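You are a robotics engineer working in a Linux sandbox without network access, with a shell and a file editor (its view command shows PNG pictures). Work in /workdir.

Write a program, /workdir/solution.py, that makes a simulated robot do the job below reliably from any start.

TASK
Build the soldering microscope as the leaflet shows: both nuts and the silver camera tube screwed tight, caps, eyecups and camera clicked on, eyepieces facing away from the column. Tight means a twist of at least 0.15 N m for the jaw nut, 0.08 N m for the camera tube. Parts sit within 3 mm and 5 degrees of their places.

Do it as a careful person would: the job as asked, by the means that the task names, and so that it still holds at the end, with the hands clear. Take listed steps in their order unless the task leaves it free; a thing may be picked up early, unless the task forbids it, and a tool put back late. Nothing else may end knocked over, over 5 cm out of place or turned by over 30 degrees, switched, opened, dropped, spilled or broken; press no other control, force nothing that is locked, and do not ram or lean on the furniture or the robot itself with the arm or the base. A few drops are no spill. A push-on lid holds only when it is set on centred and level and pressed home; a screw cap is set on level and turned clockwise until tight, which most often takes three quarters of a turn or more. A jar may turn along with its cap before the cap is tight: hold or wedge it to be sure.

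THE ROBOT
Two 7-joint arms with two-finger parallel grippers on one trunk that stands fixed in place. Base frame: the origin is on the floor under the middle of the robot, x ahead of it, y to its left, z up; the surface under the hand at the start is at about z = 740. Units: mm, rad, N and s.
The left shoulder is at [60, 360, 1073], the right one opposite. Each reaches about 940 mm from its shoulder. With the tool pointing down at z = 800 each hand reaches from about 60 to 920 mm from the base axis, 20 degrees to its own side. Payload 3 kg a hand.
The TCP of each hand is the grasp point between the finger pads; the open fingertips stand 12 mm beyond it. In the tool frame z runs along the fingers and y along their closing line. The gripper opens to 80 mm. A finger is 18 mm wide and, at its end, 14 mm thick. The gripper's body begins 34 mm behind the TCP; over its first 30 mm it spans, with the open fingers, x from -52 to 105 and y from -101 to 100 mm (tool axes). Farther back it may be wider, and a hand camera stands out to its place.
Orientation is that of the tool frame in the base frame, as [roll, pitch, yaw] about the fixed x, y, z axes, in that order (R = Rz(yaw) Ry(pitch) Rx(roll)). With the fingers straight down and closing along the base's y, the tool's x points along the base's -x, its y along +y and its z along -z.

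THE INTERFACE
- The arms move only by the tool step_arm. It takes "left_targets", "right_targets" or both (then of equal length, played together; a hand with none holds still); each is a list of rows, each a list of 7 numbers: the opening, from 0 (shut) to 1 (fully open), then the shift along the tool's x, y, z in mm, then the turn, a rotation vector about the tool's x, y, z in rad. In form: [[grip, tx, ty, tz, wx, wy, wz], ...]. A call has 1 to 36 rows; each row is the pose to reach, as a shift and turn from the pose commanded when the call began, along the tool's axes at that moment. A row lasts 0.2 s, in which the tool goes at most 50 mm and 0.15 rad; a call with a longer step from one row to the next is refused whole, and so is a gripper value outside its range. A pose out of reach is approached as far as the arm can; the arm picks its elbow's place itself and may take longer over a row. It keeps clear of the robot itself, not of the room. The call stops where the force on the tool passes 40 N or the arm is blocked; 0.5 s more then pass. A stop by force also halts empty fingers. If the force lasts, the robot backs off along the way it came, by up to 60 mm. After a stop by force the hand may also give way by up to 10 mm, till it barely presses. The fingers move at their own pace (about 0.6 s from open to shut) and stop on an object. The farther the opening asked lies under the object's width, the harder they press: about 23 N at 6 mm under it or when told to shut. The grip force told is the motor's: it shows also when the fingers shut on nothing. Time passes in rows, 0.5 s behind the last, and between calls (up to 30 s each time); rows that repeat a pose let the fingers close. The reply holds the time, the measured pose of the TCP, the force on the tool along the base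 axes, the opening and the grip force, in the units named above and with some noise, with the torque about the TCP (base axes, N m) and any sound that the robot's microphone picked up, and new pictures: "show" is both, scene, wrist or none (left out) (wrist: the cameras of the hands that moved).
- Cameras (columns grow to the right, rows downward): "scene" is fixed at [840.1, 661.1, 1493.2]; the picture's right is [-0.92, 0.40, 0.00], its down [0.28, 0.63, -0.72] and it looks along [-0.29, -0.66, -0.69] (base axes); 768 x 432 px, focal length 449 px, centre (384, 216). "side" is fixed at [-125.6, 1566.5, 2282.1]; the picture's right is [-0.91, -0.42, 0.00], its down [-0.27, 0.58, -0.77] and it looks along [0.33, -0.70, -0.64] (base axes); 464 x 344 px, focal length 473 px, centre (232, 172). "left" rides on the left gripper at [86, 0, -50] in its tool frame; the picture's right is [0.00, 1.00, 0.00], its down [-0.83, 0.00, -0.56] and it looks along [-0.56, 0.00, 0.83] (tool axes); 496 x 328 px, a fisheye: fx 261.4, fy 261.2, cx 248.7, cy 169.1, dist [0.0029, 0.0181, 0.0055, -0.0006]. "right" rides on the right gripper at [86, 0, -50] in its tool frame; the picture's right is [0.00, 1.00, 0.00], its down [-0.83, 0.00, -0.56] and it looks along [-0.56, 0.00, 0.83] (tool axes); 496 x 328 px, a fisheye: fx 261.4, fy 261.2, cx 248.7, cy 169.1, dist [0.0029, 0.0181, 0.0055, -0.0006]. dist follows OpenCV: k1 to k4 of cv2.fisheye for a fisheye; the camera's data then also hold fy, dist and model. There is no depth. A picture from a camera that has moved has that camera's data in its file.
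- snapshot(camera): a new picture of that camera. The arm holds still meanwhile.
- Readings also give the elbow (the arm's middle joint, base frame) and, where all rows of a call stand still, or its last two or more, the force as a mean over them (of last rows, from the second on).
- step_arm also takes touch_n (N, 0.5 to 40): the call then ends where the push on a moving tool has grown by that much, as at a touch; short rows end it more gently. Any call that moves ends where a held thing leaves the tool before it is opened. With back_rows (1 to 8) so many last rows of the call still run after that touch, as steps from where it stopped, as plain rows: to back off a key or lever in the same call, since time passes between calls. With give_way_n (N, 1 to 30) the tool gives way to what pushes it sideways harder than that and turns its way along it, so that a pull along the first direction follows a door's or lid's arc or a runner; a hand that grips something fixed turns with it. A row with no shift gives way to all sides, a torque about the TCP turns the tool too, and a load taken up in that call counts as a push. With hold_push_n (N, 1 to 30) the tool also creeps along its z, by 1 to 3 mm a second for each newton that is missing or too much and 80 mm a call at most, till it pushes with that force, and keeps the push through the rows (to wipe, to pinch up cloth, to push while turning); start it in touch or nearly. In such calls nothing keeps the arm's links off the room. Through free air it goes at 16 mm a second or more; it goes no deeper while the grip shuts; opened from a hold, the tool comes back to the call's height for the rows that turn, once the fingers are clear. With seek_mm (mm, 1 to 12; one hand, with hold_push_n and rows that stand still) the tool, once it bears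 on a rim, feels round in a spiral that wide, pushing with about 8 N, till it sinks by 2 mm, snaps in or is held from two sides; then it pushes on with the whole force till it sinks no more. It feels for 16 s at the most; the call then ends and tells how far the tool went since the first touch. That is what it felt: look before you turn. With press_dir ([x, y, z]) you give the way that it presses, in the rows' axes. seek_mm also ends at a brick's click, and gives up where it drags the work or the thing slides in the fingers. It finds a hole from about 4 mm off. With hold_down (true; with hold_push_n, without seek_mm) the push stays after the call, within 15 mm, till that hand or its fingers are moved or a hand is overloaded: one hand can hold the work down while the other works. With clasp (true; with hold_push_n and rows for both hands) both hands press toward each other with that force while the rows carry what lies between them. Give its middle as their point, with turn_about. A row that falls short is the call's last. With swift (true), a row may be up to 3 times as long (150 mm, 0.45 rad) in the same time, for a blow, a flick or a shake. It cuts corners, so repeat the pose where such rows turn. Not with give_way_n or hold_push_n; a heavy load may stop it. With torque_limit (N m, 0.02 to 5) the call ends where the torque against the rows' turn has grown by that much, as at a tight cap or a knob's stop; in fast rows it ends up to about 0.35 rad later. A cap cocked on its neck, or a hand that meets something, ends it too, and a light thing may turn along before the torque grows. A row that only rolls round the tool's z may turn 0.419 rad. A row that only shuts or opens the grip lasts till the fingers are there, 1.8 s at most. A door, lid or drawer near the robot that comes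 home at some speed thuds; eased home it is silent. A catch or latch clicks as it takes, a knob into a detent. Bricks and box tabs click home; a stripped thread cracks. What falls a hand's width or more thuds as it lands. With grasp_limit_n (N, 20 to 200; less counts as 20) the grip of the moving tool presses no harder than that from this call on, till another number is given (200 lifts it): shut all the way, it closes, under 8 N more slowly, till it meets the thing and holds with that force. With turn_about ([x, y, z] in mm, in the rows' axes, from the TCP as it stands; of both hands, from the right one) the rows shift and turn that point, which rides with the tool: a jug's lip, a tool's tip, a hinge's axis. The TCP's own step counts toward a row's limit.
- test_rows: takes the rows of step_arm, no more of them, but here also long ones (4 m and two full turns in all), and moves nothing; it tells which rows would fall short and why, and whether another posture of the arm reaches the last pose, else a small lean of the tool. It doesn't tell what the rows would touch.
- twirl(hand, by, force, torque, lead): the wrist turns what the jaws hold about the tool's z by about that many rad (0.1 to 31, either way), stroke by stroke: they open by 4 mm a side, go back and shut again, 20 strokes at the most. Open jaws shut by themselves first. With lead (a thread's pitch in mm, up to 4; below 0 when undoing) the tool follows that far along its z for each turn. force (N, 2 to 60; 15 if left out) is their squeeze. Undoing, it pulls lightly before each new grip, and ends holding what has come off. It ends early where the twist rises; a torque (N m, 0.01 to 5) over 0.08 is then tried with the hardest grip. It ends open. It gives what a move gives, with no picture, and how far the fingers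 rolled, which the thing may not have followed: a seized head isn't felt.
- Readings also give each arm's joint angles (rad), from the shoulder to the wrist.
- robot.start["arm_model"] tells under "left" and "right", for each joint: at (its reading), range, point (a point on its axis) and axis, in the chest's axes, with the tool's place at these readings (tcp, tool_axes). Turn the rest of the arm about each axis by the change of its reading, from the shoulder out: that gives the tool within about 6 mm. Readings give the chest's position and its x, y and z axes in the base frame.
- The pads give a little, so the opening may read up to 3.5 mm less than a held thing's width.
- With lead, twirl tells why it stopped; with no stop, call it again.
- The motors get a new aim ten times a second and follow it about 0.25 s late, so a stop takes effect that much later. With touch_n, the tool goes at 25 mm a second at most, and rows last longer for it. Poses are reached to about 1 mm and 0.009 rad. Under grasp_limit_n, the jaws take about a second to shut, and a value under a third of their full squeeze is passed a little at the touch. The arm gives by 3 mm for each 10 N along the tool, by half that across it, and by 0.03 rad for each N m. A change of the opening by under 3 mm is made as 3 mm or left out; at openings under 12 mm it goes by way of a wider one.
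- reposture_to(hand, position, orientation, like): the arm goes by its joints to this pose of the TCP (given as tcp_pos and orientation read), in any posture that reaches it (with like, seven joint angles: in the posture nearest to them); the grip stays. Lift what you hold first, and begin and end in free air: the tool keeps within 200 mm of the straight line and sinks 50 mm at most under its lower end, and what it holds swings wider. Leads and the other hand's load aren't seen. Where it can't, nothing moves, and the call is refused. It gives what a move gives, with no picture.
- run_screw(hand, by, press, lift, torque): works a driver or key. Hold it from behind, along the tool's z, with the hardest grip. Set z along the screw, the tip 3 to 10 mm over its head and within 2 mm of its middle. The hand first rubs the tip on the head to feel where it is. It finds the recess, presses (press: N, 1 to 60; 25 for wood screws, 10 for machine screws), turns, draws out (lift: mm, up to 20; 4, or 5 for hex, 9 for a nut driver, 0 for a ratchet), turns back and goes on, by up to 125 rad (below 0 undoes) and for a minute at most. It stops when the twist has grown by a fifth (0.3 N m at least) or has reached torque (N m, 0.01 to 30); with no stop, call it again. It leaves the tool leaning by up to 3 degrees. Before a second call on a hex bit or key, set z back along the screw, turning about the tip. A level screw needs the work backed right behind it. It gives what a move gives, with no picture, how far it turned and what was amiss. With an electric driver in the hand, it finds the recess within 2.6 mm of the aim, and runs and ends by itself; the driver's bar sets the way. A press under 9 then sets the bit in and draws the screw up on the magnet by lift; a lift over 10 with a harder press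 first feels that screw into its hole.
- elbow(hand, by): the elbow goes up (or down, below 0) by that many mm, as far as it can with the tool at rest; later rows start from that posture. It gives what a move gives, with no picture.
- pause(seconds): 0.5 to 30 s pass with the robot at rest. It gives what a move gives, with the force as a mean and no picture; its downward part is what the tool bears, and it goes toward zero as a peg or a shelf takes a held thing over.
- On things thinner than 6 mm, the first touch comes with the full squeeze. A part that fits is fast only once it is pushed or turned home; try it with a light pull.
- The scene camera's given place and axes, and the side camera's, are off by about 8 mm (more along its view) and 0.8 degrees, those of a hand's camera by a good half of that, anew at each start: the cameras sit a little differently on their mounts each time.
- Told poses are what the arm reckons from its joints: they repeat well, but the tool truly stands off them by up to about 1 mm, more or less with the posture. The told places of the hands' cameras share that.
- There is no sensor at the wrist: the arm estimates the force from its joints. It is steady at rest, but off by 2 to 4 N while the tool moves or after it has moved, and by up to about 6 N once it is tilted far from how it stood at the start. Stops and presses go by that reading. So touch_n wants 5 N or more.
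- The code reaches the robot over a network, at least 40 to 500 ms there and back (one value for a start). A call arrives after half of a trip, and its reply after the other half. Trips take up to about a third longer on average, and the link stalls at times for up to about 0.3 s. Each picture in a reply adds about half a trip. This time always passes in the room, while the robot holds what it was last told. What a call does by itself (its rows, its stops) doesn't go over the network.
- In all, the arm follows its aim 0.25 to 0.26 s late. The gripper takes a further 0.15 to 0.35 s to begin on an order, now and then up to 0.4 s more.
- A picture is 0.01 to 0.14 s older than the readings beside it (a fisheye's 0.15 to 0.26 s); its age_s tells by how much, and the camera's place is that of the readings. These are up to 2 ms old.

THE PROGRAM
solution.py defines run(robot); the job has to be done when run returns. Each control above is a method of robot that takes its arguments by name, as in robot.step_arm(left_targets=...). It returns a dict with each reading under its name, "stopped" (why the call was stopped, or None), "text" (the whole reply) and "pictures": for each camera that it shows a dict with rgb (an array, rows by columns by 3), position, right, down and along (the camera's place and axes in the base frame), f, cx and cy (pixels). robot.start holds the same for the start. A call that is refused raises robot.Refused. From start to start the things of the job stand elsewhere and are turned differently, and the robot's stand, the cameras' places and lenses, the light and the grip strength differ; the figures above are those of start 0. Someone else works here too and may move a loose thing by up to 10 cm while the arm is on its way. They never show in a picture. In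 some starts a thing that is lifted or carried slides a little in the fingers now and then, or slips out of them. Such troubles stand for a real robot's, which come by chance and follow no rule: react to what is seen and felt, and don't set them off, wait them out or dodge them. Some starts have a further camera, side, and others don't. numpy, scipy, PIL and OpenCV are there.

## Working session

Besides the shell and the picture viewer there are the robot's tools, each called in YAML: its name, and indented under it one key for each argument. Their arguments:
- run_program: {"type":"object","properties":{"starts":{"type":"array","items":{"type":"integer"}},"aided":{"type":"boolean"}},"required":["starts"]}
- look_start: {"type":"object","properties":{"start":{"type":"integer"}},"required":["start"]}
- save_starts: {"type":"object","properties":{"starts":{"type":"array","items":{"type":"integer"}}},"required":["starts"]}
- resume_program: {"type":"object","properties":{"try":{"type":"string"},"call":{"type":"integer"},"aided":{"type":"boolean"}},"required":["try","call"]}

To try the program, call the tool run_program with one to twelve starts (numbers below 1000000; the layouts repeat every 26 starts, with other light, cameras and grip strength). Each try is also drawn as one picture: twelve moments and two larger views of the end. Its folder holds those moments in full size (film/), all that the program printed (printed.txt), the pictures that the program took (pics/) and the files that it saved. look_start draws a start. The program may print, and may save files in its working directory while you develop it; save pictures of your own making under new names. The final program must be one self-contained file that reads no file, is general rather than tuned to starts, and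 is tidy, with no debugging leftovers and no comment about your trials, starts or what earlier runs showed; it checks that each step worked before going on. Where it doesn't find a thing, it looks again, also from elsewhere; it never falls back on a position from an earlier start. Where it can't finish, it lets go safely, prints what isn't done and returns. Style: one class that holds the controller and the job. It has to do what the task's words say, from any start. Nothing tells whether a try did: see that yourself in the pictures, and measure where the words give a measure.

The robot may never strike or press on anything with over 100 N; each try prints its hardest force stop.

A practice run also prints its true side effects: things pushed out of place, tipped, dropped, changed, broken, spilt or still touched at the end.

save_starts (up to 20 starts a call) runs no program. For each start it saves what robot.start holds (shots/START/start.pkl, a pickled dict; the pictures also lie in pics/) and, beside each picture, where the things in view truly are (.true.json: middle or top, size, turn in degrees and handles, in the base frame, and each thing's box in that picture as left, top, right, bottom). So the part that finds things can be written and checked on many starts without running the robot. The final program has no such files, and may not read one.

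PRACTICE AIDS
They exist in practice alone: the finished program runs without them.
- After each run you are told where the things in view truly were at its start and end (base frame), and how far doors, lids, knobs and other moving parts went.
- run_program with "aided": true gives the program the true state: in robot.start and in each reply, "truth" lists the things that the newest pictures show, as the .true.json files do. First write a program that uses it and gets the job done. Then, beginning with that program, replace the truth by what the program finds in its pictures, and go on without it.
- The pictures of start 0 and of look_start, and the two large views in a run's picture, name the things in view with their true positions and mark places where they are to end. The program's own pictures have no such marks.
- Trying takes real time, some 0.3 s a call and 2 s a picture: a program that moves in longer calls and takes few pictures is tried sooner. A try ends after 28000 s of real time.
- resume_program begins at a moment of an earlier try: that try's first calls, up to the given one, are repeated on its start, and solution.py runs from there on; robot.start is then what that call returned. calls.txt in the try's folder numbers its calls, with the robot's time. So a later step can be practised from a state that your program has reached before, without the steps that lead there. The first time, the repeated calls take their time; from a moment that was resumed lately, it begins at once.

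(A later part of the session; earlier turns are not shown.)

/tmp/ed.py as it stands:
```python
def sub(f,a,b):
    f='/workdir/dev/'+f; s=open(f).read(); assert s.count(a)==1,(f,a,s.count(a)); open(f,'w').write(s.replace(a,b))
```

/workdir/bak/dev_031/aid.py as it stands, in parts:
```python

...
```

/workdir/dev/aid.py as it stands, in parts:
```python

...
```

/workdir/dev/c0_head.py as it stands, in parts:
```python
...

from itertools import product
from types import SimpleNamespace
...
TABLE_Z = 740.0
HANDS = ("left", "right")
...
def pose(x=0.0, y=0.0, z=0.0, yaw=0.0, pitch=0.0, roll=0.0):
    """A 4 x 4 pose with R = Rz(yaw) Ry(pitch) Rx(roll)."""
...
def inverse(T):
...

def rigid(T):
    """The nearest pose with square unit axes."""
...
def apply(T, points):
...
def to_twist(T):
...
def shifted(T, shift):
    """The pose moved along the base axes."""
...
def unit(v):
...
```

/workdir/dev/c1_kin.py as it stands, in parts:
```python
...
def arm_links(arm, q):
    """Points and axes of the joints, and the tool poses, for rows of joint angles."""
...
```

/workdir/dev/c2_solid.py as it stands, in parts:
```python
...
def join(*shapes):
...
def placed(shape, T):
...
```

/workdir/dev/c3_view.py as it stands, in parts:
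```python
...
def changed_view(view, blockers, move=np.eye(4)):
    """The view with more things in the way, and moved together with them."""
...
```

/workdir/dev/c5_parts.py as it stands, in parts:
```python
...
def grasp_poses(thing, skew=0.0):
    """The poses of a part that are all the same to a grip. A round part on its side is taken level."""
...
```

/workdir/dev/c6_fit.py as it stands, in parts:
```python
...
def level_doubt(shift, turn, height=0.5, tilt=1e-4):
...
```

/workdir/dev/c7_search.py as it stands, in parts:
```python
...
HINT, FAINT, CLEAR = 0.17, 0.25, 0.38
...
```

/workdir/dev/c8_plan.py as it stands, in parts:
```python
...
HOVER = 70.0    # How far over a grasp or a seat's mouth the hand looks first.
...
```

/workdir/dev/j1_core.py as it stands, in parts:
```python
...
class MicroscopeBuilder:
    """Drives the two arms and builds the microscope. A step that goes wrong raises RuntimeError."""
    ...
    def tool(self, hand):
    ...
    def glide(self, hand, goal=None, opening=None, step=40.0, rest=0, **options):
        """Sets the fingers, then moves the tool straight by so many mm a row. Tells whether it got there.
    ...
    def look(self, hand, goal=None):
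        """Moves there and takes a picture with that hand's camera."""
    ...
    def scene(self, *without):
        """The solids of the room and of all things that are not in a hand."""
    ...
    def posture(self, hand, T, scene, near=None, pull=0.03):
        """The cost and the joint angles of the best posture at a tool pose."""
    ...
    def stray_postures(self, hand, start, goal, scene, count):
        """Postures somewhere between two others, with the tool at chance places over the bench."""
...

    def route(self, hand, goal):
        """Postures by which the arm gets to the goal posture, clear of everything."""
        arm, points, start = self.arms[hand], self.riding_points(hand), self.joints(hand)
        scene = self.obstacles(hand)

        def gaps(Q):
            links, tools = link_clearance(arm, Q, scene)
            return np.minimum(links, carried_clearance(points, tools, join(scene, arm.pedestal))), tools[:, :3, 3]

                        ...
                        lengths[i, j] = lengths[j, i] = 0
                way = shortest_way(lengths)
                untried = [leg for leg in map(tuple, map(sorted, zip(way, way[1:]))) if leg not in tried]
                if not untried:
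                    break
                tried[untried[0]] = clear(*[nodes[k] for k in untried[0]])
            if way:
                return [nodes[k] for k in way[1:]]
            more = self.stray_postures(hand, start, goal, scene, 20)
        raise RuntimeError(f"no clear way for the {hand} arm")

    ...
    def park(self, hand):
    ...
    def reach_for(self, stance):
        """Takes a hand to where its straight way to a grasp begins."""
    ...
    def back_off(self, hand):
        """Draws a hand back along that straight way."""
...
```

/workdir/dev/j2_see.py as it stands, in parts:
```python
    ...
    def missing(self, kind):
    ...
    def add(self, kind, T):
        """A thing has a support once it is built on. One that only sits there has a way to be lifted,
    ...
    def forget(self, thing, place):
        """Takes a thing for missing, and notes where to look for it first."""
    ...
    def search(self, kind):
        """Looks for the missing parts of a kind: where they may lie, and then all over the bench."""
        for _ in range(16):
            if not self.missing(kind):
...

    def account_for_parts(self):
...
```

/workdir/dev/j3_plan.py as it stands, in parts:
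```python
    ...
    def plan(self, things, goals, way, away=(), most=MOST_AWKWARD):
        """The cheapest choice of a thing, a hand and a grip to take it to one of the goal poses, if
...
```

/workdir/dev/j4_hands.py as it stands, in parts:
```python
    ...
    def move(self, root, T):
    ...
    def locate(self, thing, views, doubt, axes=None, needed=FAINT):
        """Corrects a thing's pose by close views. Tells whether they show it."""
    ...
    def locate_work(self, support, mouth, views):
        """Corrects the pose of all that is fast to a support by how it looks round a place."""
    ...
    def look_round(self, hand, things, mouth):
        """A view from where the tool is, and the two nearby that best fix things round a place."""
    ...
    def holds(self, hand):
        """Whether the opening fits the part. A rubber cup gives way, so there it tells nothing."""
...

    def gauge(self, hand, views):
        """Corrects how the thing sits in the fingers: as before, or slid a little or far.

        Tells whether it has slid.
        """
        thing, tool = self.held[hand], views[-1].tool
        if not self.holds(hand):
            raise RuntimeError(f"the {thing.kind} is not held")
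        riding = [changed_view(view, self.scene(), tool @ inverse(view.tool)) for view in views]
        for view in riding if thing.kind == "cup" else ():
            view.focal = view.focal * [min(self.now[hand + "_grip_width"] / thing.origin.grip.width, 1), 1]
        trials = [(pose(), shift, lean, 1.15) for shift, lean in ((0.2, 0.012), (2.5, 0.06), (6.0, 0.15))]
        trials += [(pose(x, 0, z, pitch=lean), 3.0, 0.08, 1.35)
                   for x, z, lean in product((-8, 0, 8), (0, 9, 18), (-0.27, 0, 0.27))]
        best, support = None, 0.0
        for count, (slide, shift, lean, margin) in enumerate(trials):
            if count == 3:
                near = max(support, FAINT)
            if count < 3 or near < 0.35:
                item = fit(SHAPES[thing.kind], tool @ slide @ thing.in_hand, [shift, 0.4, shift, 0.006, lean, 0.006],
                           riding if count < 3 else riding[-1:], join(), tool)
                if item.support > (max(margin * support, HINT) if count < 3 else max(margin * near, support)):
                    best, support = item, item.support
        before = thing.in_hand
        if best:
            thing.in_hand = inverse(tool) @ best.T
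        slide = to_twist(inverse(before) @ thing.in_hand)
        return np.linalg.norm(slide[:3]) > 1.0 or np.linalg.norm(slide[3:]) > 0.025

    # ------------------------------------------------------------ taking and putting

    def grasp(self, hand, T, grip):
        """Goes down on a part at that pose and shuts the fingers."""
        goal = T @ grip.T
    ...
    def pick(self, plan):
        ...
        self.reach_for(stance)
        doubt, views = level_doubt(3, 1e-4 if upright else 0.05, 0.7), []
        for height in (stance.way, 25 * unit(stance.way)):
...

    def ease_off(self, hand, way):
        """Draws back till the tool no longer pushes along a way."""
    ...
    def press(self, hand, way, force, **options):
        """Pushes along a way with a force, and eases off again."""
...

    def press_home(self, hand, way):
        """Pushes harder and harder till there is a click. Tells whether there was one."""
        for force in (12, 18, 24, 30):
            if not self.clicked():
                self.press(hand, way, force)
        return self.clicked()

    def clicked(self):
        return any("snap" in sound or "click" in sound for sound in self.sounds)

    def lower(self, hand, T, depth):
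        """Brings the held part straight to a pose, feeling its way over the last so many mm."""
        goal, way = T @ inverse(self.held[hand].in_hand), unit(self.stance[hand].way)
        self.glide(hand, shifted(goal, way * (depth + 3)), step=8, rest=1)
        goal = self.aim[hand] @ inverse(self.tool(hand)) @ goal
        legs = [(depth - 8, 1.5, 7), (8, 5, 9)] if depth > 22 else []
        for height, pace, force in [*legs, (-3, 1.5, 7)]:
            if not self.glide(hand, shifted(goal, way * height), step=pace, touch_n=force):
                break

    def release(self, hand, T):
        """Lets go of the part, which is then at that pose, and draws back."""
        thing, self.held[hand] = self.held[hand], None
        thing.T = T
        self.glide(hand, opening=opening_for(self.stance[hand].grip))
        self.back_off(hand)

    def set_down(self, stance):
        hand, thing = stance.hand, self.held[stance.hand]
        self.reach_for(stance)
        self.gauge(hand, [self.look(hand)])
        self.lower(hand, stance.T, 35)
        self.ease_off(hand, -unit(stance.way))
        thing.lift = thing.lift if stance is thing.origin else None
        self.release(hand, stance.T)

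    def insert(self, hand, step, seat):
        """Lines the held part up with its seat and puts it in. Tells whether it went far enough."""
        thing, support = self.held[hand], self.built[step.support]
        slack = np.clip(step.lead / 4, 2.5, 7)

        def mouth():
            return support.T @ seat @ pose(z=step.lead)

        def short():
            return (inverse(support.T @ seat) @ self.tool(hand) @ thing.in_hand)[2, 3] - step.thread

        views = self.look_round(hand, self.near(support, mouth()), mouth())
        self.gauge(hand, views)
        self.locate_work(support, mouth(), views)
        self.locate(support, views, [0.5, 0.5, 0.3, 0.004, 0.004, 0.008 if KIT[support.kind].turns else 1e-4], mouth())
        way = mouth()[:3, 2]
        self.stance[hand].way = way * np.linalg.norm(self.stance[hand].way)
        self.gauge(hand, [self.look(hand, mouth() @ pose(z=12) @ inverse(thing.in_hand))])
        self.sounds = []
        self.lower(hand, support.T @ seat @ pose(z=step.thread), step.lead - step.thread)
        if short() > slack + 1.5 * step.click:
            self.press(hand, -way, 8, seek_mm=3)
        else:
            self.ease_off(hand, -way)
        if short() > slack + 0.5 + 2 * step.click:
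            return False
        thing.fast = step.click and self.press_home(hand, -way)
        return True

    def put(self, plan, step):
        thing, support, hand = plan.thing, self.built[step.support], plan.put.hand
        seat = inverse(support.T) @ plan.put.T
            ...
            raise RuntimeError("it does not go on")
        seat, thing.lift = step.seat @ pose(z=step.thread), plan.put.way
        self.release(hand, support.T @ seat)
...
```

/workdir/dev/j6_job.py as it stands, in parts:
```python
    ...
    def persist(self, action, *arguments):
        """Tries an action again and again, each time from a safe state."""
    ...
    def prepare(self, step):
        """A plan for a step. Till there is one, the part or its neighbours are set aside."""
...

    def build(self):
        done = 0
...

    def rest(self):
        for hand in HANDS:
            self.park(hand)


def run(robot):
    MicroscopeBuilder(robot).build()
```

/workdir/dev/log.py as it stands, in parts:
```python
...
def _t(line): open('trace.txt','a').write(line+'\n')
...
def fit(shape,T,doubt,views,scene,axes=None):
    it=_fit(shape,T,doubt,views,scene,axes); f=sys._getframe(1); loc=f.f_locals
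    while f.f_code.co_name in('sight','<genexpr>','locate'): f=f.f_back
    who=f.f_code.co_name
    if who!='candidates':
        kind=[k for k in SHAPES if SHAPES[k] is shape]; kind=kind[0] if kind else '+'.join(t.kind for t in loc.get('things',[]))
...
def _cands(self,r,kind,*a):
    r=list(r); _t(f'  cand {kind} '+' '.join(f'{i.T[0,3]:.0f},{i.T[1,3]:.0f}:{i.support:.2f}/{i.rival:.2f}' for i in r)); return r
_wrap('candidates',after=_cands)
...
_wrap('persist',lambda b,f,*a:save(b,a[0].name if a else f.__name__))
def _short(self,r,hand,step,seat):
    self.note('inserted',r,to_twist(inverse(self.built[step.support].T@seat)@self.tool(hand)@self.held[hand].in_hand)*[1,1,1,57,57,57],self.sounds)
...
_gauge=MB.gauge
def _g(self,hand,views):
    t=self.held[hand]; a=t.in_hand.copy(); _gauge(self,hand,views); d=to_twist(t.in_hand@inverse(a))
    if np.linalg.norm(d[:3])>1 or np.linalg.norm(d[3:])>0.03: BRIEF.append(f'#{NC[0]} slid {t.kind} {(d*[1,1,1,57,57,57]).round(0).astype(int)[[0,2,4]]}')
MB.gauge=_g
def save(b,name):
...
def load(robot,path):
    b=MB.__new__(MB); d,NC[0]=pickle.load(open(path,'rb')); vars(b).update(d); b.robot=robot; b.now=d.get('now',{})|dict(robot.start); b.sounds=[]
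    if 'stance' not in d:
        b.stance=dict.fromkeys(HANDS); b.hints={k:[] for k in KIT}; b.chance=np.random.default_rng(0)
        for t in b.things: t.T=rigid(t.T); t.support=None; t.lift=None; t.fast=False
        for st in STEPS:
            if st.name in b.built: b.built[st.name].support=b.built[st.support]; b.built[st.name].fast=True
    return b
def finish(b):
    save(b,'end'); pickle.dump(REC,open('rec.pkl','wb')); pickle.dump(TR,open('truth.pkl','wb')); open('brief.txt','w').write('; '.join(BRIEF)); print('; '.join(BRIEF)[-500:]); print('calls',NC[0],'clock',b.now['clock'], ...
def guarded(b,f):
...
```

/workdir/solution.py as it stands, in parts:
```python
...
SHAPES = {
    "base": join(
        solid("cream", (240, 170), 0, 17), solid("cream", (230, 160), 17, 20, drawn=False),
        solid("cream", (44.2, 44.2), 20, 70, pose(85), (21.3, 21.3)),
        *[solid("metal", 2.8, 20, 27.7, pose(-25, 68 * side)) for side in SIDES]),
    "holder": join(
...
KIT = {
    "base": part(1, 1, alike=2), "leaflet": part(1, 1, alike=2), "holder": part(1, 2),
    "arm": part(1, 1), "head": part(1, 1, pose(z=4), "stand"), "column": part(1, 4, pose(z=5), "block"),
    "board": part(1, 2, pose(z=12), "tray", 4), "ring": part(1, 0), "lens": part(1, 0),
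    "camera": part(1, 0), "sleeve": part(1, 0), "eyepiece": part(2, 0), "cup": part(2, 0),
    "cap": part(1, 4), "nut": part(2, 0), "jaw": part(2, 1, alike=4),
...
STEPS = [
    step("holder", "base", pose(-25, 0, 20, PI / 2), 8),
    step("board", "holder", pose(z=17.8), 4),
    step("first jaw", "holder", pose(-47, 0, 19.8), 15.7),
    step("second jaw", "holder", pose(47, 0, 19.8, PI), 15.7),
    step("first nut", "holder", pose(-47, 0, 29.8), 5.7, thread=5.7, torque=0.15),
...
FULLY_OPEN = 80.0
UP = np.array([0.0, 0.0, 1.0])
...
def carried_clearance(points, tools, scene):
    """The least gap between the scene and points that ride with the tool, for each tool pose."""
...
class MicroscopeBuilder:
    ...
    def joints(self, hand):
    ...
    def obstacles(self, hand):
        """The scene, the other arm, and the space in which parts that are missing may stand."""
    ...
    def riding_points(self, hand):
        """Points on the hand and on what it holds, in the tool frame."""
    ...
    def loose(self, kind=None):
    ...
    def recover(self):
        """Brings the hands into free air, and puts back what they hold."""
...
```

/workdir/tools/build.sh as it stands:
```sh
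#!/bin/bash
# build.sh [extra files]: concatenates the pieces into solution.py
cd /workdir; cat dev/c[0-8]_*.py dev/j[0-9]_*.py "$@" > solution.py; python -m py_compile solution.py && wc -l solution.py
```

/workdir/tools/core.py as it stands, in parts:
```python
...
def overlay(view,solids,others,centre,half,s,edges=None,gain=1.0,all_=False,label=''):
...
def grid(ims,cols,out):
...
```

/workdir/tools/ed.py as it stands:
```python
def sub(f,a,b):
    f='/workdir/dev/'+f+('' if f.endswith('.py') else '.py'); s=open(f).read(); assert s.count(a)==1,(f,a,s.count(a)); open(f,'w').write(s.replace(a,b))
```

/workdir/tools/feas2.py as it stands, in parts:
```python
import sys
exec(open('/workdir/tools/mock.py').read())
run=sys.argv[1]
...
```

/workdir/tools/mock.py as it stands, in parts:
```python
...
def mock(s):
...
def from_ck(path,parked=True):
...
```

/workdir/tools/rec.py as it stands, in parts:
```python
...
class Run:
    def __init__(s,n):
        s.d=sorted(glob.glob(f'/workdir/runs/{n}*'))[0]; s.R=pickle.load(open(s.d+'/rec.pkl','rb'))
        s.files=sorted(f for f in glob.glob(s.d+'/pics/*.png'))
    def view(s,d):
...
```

```bash
cd /workdir; cat > /tmp/v1.py <<'EOF'
exec(open('/workdir/tools/rec.py').read())
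ims=[]
for n in ('031_start13','031_start36','031_start3','031_start23'):
    r=Run(n+'/' if n.endswith('t3') else n); W={}
    r.d=f'/workdir/runs/{n}'; r.R=pickle.load(open(r.d+'/rec.pkl','rb')); r.files=sorted(glob.glob(r.d+'/pics/*.png'))
    for l in open(r.d+'/trace.txt'):
        if l.startswith('  #') and ' w=' in l: W[int(l.split()[0][1:])]=float(l.split(' w=')[1].split()[0])
    G=[i for i,x in enumerate(r.R) if x['who']=='gauge' and x['kind']=='cup'][::3][:3]
    T=None
    for i in G:
        x=r.R[i]; V=[r.view(d) for d in x['views']]; tool=x['axes']
        for v in V: v.focal=v.focal*[min(W[x['call']]/35.9,1),1]
        T0=x['T0'] if T is None else tool@T
        near=[fit(x['shape'],T0,[s,.4,s,.006,l,.006],V,join(),tool) for s,l in((.2,.012),(2.5,.06),(6,.15))]
        b=near[0]
        for k in near[1:]:
            if k.support>1.15*b.support: b=k
        T=inverse(tool)@b.T
        print(n,W[x['call']],[(round(k.support,2),round(k.seen),(k.move[[0,2,4]]*[1,1,57]).round(1).tolist()) for k in near])
        ims.append(overlay(V[-1],placed(x['shape'],b.T),join(),b.T[:3,3]+8*b.T[:3,2],65,2.3,label=n[4:]))
grid(ims,6,'/tmp/a.png')
EOF
sed -i "s/s.d=sorted(glob.glob(f'\/workdir\/runs\/{n}\*'))\[0\]/s.d=sorted(glob.glob(f'\/workdir\/runs\/{n}*'.replace('\/*','')))[0]/" tools/rec.py; python /tmp/v1.py
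```

```text
031_start13 26.6 [(np.float64(0.53), 76, [0.0, -0.0, 0.2]), (np.float64(0.54), 75, [0.3, -0.3, 0.3]), (np.float64(0.54), 75, [0.3, -0.3, 0.3])]
031_start13 26.6 [(np.float64(0.63), 212, [0.0, -0.0, -0.2]), (np.float64(0.63), 211, [0.2, -0.2, -0.1]), (np.float64(0.63), 211, [0.2, -0.2, -0.1])]
031_start13 26.6 [(np.float64(0.55), 67, [-0.0, 0.0, -0.2]), (np.float64(0.55), 66, [-0.1, 0.1, -0.4]), (np.float64(0.55), 66, [-0.1, 0.1, -0.4])]
031_start36 28.5 [(np.float64(0.49), 96, [0.1, 0.1, -0.0]), (np.float64(0.49), 98, [0.1, 0.4, -0.1]), (np.float64(0.49), 98, [0.1, 0.4, -0.1])]
031_start36 28.5 [(np.float64(0.51), 304, [0.0, 0.1, -0.1]), (np.float64(0.51), 306, [-0.1, 0.3, -0.2]), (np.float64(0.51), 306, [-0.1, 0.3, -0.2])]
031_start36 28.5 [(np.float64(0.41), 90, [0.0, 0.0, 0.1]), (np.float64(0.42), 91, [-0.2, 0.3, 0.0]), (np.float64(0.42), 91, [-0.2, 0.3, 0.0])]
031_start3 26.4 [(np.float64(0.06), 74, [-0.1, -0.1, -0.3]), (np.float64(0.47), 99, [1.8, 3.3, 1.6]), (np.float64(0.47), 99, [1.8, 3.4, 1.6])]
031_start3 26.4 [(np.float64(0.49), 280, [0.0, 0.4, 0.7]), (np.float64(0.53), 314, [-0.7, 1.9, -1.4]), (np.float64(0.54), 313, [-0.8, 1.9, -1.5])]
031_start3 32.9 [(np.float64(0.35), 126, [0.1, 0.1, 1.0]), (np.float64(0.4), 129, [1.2, -0.3, 1.6]), (np.float64(0.39), 131, [1.3, -0.4, 1.7])]
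031_start23 27.8 [(np.float64(0.45), 82, [0.1, 0.1, -0.1]), (np.float64(0.48), 83, [0.5, 0.1, -0.0]), (np.float64(0.48), 83, [0.5, 0.1, -0.0])]
031_start23 27.8 [(np.float64(0.51), 230, [0.1, 0.1, -0.1]), (np.float64(0.52), 229, [0.3, 0.1, -0.0]), (np.float64(0.52), 228, [0.4, 0.1, -0.0])]
031_start23 33.9 [(np.float64(0.37), 125, [0.2, -0.0, 0.1]), (np.float64(0.44), 128, [1.4, -0.6, 0.6]), (np.float64(0.43), 128, [1.5, -0.6, 0.6])]
```

View /tmp/a.png

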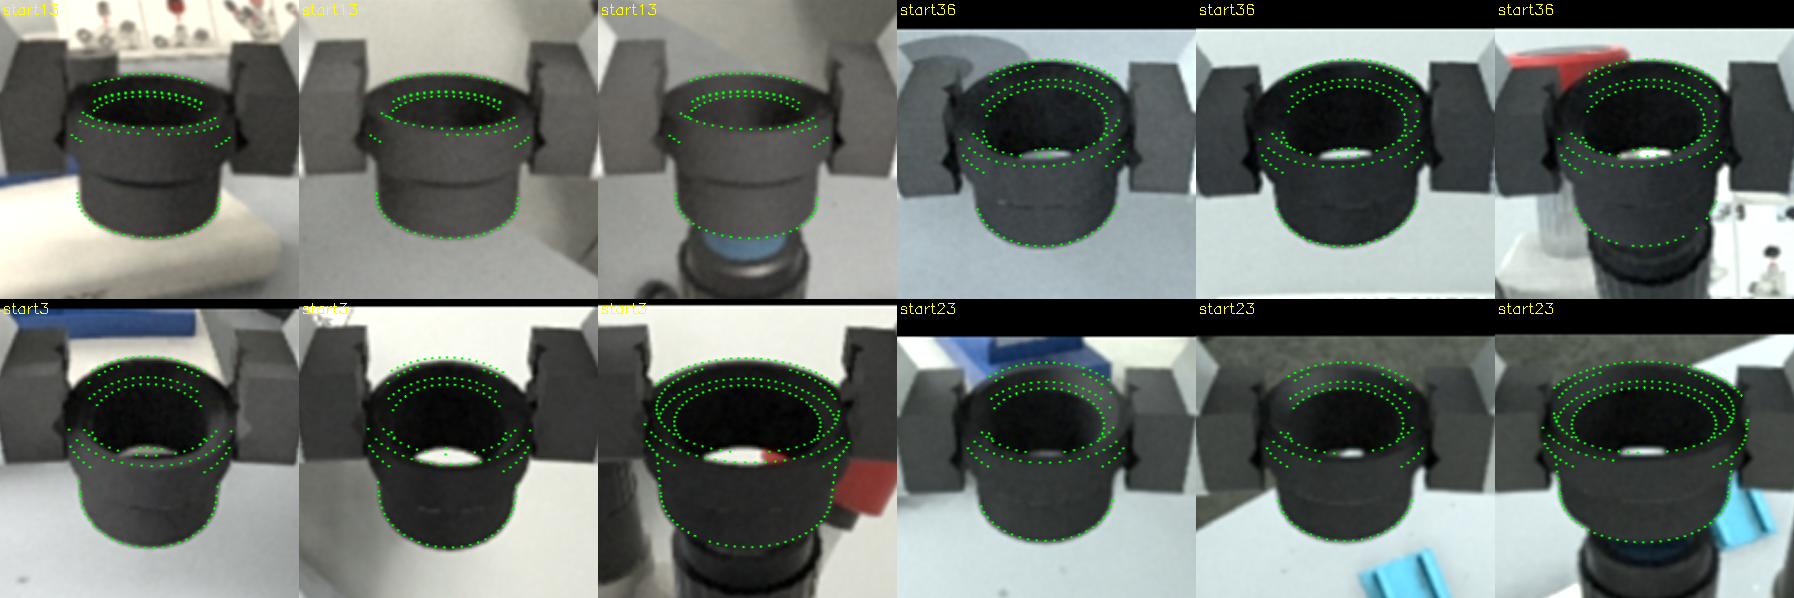

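```bash
cd /workdir; cat > /tmp/v1.py <<'EOF'
exec(open('/workdir/tools/rec.py').read())
ims=[]
for n,kind in (('031_start23/','cap'),('031_start1/','camera')):
    r=Run(n)
    G=[i for i,x in enumerate(r.R) if x['who']=='gauge' and x['kind']==kind][::3][:3]
    for i in G:
        x=r.R[i]; V=[r.view(d) for d in x['views']]; tool=x['axes']
        near=[fit(x['shape'],x['T0'],[s,.4,s,.006,l,.006],V,join(),tool) for s,l in((.2,.012),(2.5,.06),(6,.15))]
        far=sorted((fit(x['shape'],tool@pose(a,0,z,pitch=l)@inverse(tool)@x['T0'],[3,.4,3,.006,.08,.006],V[-1:],join(),tool) for a,z,l in product((-8,0,8),(0,9,18),(-.27,0,.27))),key=lambda i:-i.support)
        print(n,[(round(float(k.support),2),round(k.seen)) for k in near+far[:4]])
        for b in (near[1],far[0]): ims.append(overlay(V[-1],placed(x['shape'],b.T),join(),b.T[:3,3]+8*b.T[:3,2],75,1.7,label=n[4:]))
grid(ims,6,'/tmp/a.png')
EOF
python /tmp/v1.py
```

```text
031_start23/ [(0.46, 80), (0.5, 81), (0.49, 95), (0.5, 81), (0.5, 80), (0.49, 74), (0.48, 97)]
031_start23/ [(0.45, 297), (0.45, 300), (0.45, 300), (0.47, 51), (0.4, 95), (0.4, 98), (0.4, 98)]
031_start23/ [(0.29, 90), (0.26, 92), (0.32, 86), (0.5, 49), (0.5, 52), (0.48, 52), (0.44, 65)]
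031_start1/ [(0.13, 191), (0.13, 178), (0.17, 196), (0.57, 249), (0.57, 250), (0.57, 249), (0.57, 249)]
031_start1/ [(0.14, 573), (0.18, 395), (0.18, 356), (0.54, 251), (0.54, 250), (0.54, 250), (0.54, 250)]
031_start1/ [(0.15, 197), (0.19, 199), (0.19, 198), (0.56, 248), (0.56, 248), (0.56, 248), (0.56, 248)]
```

View /tmp/a.png

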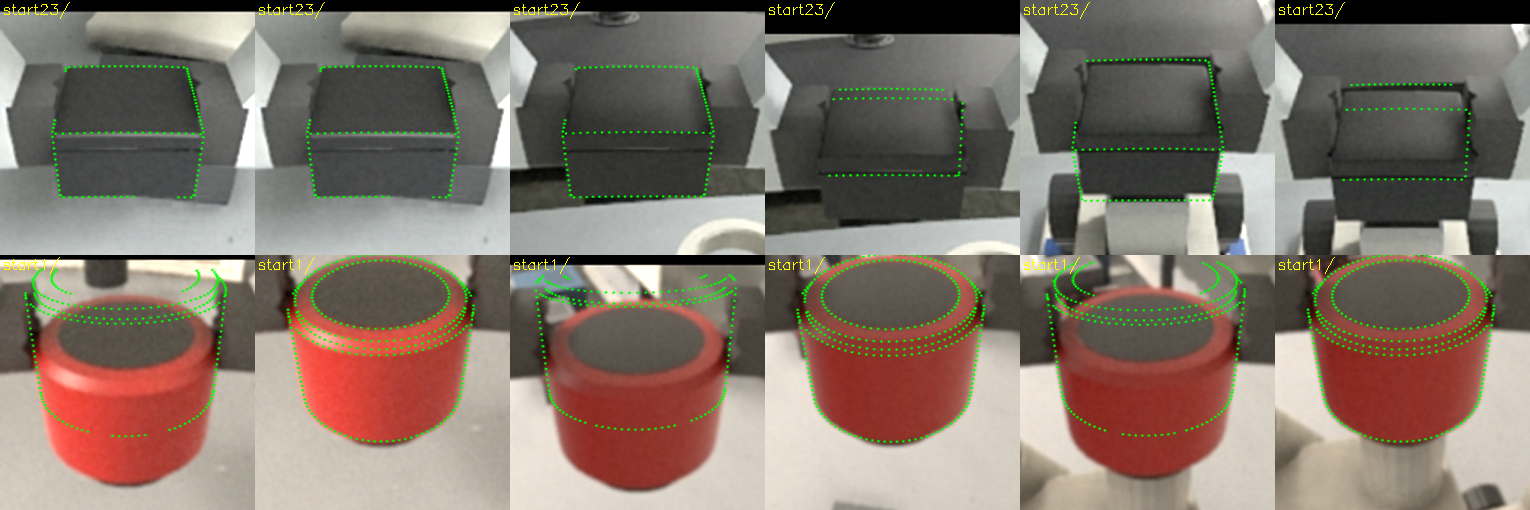

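```bash
cd /workdir; cat > /tmp/e4.py <<'EOF'
exec(open('/workdir/tools/ed.py').read())
s=open('/workdir/dev/j4_hands.py').read()
a=s.index('    def gauge('); b=s.index('    # ------------------------------------------------------------ taking')
s=s[:a]+'''    def gauge(self, hand, views):
        """Corrects how the thing sits in the fingers: as before, or slid a little or far.

        Tells whether it has slid. A squeezed cup looks like a round one in a narrowed picture.
        """
        def trial(shift, lean, slide=np.eye(4)):
            doubt = [shift, 0.4, shift, 0.006, lean, 0.006]
            return fit(SHAPES[thing.kind], tool @ slide @ before, doubt, riding, join(), tool)

        def weight(item):
            return item.support * item.seen

        thing, tool, before = self.held[hand], views[-1].tool, self.held[hand].in_hand
        if not self.holds(hand):
            raise RuntimeError(f"the {thing.kind} is not held")
        riding = [changed_view(view, self.scene(), tool @ inverse(view.tool)) for view in views]
        for view in riding if thing.kind == "cup" else ():
            view.focal = view.focal * [self.now[hand + "_grip_width"] / thing.origin.grip.width, 1]
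        best = trial(0.2, 0.012)
        for item in (trial(2.5, 0.06), trial(6.0, 0.15)):
            if item.support > max(1.15 * best.support, FAINT) and weight(item) > weight(best):
                best = item
        if best.support < 0.35:
            item = max((trial(3.0, 0.08, pose(x, 0, z, pitch=lean))
                        for x, z, lean in product((-8, 0, 8), (0, 9, 18), (-0.27, 0, 0.27))), key=weight)
            if item.support > max(1.3 * best.support, FAINT) and weight(item) > 1.3 * weight(best):
                best = item
        if best.support > HINT:
            thing.in_hand = inverse(tool) @ best.T
        slide = to_twist(inverse(before) @ thing.in_hand)
        return np.linalg.norm(slide[:3]) > 1.0 or np.linalg.norm(slide[3:]) > 0.025

'''+s[b:]
a=s.index('    def press_home('); b=s.index('    def clicked(')
s=s[:a]+'''    def press_home(self, hand, way):
        """Pushes harder and harder till there is a click. Tells whether there was one."""
        start = self.tool(hand)[:3, 3]
        for force in (12, 18, 24, 30):
            if not self.clicked() and (self.tool(hand)[:3, 3] - start) @ way < 8:
                self.press(hand, way, force)
        return self.clicked()

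'''+s[b:]
a=s.index('    def lower('); b=s.index('    def release(')
s=s[:a]+'''    def lower(self, hand, T, depth):
        """Brings the held part straight to a pose, feeling its way closely over the last so many mm."""
        goal, way = T @ inverse(self.held[hand].in_hand), unit(self.stance[hand].way)
        if not self.glide(hand, shifted(goal, way * (depth + 3)), step=5, rest=1, touch_n=10):
            return
        goal = self.aim[hand] @ inverse(self.tool(hand)) @ goal
        legs = [(depth - 8, 1.5, 7), (8, 5, 9)] if depth > 22 else []
        for height, pace, force in [*legs, (-3, 1.5, 7)]:
            if not self.glide(hand, shifted(goal, way * height), step=pace, touch_n=force):
                break

    def line_up(self, hand, T):
        """Brings the held part to a pose, and looks till it has stopped sliding in the fingers."""
        for _ in range(4):
            if not self.gauge(hand, [self.look(hand, T @ inverse(self.held[hand].in_hand))]):
                break

'''+s[b:]
a=s.index('    def set_down('); b=s.index('        seat, thing.lift = ')
s=s[:a]+'''    def set_down(self, stance):
        hand, thing = stance.hand, self.held[stance.hand]
        self.reach_for(stance)
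        self.line_up(hand, shifted(stance.T, stance.way))
        self.lower(hand, stance.T, 35)
        self.ease_off(hand, -unit(stance.way))
        self.release(hand, stance.T)

    def carry(self, plan):
        """Takes a part to another place on the bench."""
        self.pick(plan)
        self.set_down(plan.put)
        plan.thing.lift, plan.thing.down = None, plan.put.down

    def insert(self, hand, step, seat, stray):
        """Lines the held part up with its seat, straying so far, and puts it in. Tells whether it went in.

        Where it stops short it may have slid in the fingers. On the rim it then feels for the
        opening, and further in it is set straight and pushed on.
        """
        def mouth():
            return support.T @ seat @ pose(z=step.lead)

        def offset():
            return inverse(support.T @ seat) @ self.tool(hand) @ thing.in_hand

        def is_in():
            return self.clicked() or offset()[2, 3] - step.thread < np.clip(step.lead / 4, 2.5, 7) + 2 * step.click

        thing, support = self.held[hand], self.built[step.support]
        views = self.look_round(hand, self.near(support, mouth()), mouth())
        self.gauge(hand, views)
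        self.locate_work(support, mouth(), views)
        self.locate(support, views, [0.5, 0.5, 0.3, 0.004, 0.004, 0.008 if KIT[support.kind].turns else 1e-4], mouth())
        way, seat = mouth()[:3, 2], seat @ pose(*self.chance.normal(0, stray, 2))
        self.stance[hand].way = way * np.linalg.norm(self.stance[hand].way)
        self.line_up(hand, mouth() @ pose(z=12))
        self.sounds = []
        self.lower(hand, support.T @ seat @ pose(z=step.thread), step.lead - step.thread)
        self.ease_off(hand, -way)
        for force in (8, 12, 18):
            if is_in() or self.gauge(hand, [self.look(hand)]) and is_in():
                break
            height = offset()[2, 3]
            if height > step.lead - 3 and force > 8:
                break
            if height > step.lead - 3:
                self.press(hand, -way, force, seek_mm=3)
            else:
                straight = support.T @ seat @ pose(*apply(offset(), (step.lead - height) / 2 * UP)[:2], height)
                goal = self.aim[hand] @ inverse(self.tool(hand) @ thing.in_hand) @ self.tool(hand)
                goal = straight @ inverse(thing.in_hand)
                self.glide(hand, goal, step=1.0, touch_n=force)
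                self.glide(hand, shifted(goal, -way * (height - step.thread + 3)), step=3, touch_n=force)
                self.ease_off(hand, -way)
        if not is_in():
            return False
        thing.fast = step.click and self.press_home(hand, -way)
        return True

    def put(self, plan, step):
        thing, support, hand = plan.thing, self.built[step.support], plan.put.hand
        seat = inverse(support.T) @ plan.put.T
        self.reach_for(plan.put)
        for stray in (0, 0, 0.5, 0.7):
            if self.insert(hand, step, seat, stray):
                break
            self.back_off(hand)
        else:
            raise RuntimeError("it does not go on")
        thing.down = None
'''+s[b:]
s=s.replace('''                goal = self.aim[hand] @ inverse(self.tool(hand) @ thing.in_hand) @ self.tool(hand)
''','')
open('/workdir/dev/j4_hands.py','w').write(s)
sub('j4_hands','''        doubt, views = level_doubt(3, 1e-4 if upright else 0.05, 0.7), []''','''        doubt, views = level_doubt(3, 1e-4 if upright else 0.05, 0.7, 0.02 if thing.down else 1e-4), []''')

# ---- routes
sub('j1_core','''    def route(self, hand, goal):''','''    def nearby_postures(self, hand, q, scene, count):
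        """Postures like this one, with the tool at chance places round about."""
        T = arm_links(self.arms[hand], q)[2][0]
        shifts = np.c_[self.chance.normal(0, 70, (count, 2)), self.chance.uniform(0, 150, count)]
        found = [self.posture(hand, shifted(T, shift), scene, q, 1.0) for shift in shifts]
        return [near for cost, near in found if cost < 6]

    def route(self, hand, goal):''')
sub('j1_core','''            more = self.stray_postures(hand, start, goal, scene, 20)
''','''            more = (self.stray_postures(hand, start, goal, scene, 16)
                    + self.nearby_postures(hand, start, scene, 8) + self.nearby_postures(hand, goal, scene, 8))
''')

# ---- the end
s=open('/workdir/dev/j6_job.py').read()
a=s.index('    def build(')
s=s[:a]+'''    def rest(self):
        for hand in HANDS:
            self.park(hand)

    def let_go(self, hand):
        """Sets what a hand holds down on whatever is under it."""
        self.glide(hand, shifted(self.aim[hand], UP * (TABLE_Z - self.aim[hand][2, 3])), step=5, touch_n=8)
        self.glide(hand, opening=FULLY_OPEN)
        self.glide(hand, shifted(self.aim[hand], HOVER * UP))

    def build(self):
        done = 0
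        try:
            self.persist(self.survey)
            for step in STEPS:
                self.persist(self.do, step)
                done += 1
        except (RuntimeError, LookupError) as trouble:
            print(f"Stopped, as {trouble}. Not done: {', '.join(step.name for step in STEPS[done:])}.")
        try:
            self.persist(self.rest)
        except RuntimeError as trouble:
            print(f"The arms are not parked, as {trouble}.")
            for hand in filter(self.held.get, HANDS):
                with suppress(RuntimeError):
                    self.let_go(hand)


def run(robot):
    MicroscopeBuilder(robot).build()
'''
open('/workdir/dev/j6_job.py','w').write(s)
sub('c0_head','''from itertools import product''','''from contextlib import suppress
from itertools import product''')
sub('log','''def _short(self,r,hand,step,seat):''','''def _short(self,r,hand,step,seat,stray):''')
sub('log','''    t=self.held[hand]; a=t.in_hand.copy(); _gauge(self,hand,views); d=to_twist(t.in_hand@inverse(a))
    if np.linalg.norm(d[:3])>1 or np.linalg.norm(d[3:])>0.03: BRIEF.append(f'#{NC[0]} slid {t.kind} {(d*[1,1,1,57,57,57]).round(0).astype(int)[[0,2,4]]}')
''','''    t=self.held[hand]; a=t.in_hand.copy(); r=_gauge(self,hand,views); d=to_twist(t.in_hand@inverse(a))
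    if np.linalg.norm(d[:3])>1 or np.linalg.norm(d[3:])>0.03: _t(f'* slid {t.kind} {(d*[1,1,1,57,57,57]).round(1)[[0,2,4]]}')
    if np.linalg.norm(d[:3])>5 or np.linalg.norm(d[3:])>0.1: BRIEF.append(f'#{NC[0]} slid {t.kind} {(d*[1,1,1,57,57,57]).round(0).astype(int)[[0,2,4]]}')
    return r
''')
sub('log','''    while f.f_code.co_name in('sight','<genexpr>','locate'): f=f.f_back
    who=f.f_code.co_name
    if who!='candidates':''','''    while f.f_code.co_name in('sight','<genexpr>','locate','trial'): f=f.f_back
    who=f.f_code.co_name
    if who!='candidates' and not (who=='gauge' and doubt[0]==3 and it.support<0.4):''')
sub('log','''f'{i.T[0,3]:.0f},{i.T[1,3]:.0f}:{i.support:.2f}/{i.rival:.2f}' for i in r)); return r''','''f'{i.T[0,3]:.0f},{i.T[1,3]:.0f}{"^"*int(i.T[2,3]>750)}{"d"+str(FALLS[kind][0].index(i.way.down)) if i.way.down else ""}:{i.support:.2f}/{i.rival:.2f}' for i in sorted(r,key=lambda i:-i.support)[:7])); return r''')
sub('log','''    if 'stance' not in d:
        b.stance=dict.fromkeys(HANDS); b.hints={k:[] for k in KIT}; b.chance=np.random.default_rng(0)
        for t in b.things: t.T=rigid(t.T); t.support=None; t.lift=None; t.fast=False
        for st in STEPS:
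            if st.name in b.built: b.built[st.name].support=b.built[st.support]; b.built[st.name].fast=True
''','''    b.lost=d.get('lost',set())
    for t in b.things: t.down=getattr(t,'down',None)
''')
s=open('/workdir/tools/mock.py').read()
s=s.replace("b.chance=np.random.default_rng(0)\n    if parked","b.chance=np.random.default_rng(0); b.lost=d.get('lost',set())\n    for t in b.things: t.down=getattr(t,'down',None)\n    if parked")
open('/workdir/tools/mock.py','w').write(s)
EOF
python /tmp/e4.py; tools/build.sh dev/aid.py dev/log.py; grep -n "TROUBLE" runs/031_start25/trace.txt | head -3; cat > /tmp/r.py <<'EOF'
exec(open('/workdir/tools/mock.py').read())
b=from_ck('/workdir/runs/031_start25/ck_rest.pkl',False); st=STEPS[15]
b.account_for_parts=lambda:None
p=b.prepare(st); print(p.take.hand,p.take.high[:3,3],p.cost)
for k in range(6):
    t0=time.time()
    try: print(len(b.route(p.take.hand,p.take.q)),end=' ')
    except RuntimeError as e: print(e,end=' ')
    print(round(time.time()-t0))
EOF
export OMP_NUM_THREADS=1 OPENBLAS_NUM_THREADS=1; python /tmp/r.py
```

```text
2290 solution.py
1204:* TROUBLE the eyepiece is not where it was
1218:* TROUBLE no clear way for the right arm
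1220:* TROUBLE no clear way for the right arm
right [393.31 -60.98 843.64] 0.38819877483674764
3 3
3 3
2 2
2 2
3 3
2 2
```

```bash
cd /workdir; cat > dev/r2.py <<'EOF'
def drop(b,t,rng,moving):
    plan=b.plan([t],grasp_poses(t),HOVER*UP)
    if not plan: print('no plan',t.kind,end='; '); return False
    b.pick(plan); h=plan.take.hand
    up=rng.uniform(10,100)+(30 if t.kind in('head','column') else 0); T=shifted(b.aim[h],up*UP); pts=b.riding_points(h); sc=b.obstacles(h)
    for _ in range(50):
        a=rng.uniform(0,7); d=np.array([np.cos(a),np.sin(a),0])
        if carried_clearance(pts,np.array([shifted(T,d*k) for k in (0,40,80,120)]),sc).min()>10 and b.posture(h,shifted(T,d*120),sc,b.joints(h),3)[0]<3 and 330<(T[:3,3]+d*120)[0]<800: break
    else: moving=0
    b.glide(h,T); b.held[h]=None; b.opening[h]=min(80,plan.take.grip.width+10)
    b.glide(h,shifted(T,d*120*moving),step=30,rest=1); b.stance[h]=None
    b.forget(t,T[:3,3]+d*60*moving); return True
def run(robot):
    b=MB(robot); rng=np.random.default_rng(int(abs(robot.start['left_tcp_pos'][0])*10))
    def go():
        b.persist(b.survey); b.account_for_parts()
        kinds=['nut','cup','cap','jaw','camera','lens','ring','board','eyepiece','sleeve','tube','arm','column','head']
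        for n,kind in enumerate(kinds):
            try:
                b.recover(); t=b.loose(kind)[0]; moving=int(rng.random()<0.6); b.note('DROP',kind,moving)
                if not drop(b,t,rng,moving): continue
                b.search(kind); t=b.things[-1] if b.things[-1].kind==kind else b.things[-2]
                print(f'{kind} m{moving} #{NC[0]} {t.down} {t.T[:3,3].round().astype(int)}',end='; ')
            except (RuntimeError,LookupError) as e:
                print(kind,'FAILED',e,end='; ')
                if b.missing(kind): b.add(kind,pose(2000,0,0))
        for h in HANDS: b.park(h)
    _n=BRIEF; guarded(b,go)
EOF
sed -i 's/for _ in range(16):\n            if not self.missing/XX/' dev/j2_see.py; tools/build.sh dev/aid.py dev/log.py dev/r2.py; sed -i 's/        for _ in range(16):/        for _ in range(5):/; s/^def finish(b):/def finish(b):\n    open("brief0.txt","w").write("; ".join(BRIEF)); BRIEF.clear()/' solution.py
```

```text
2318 solution.py
```

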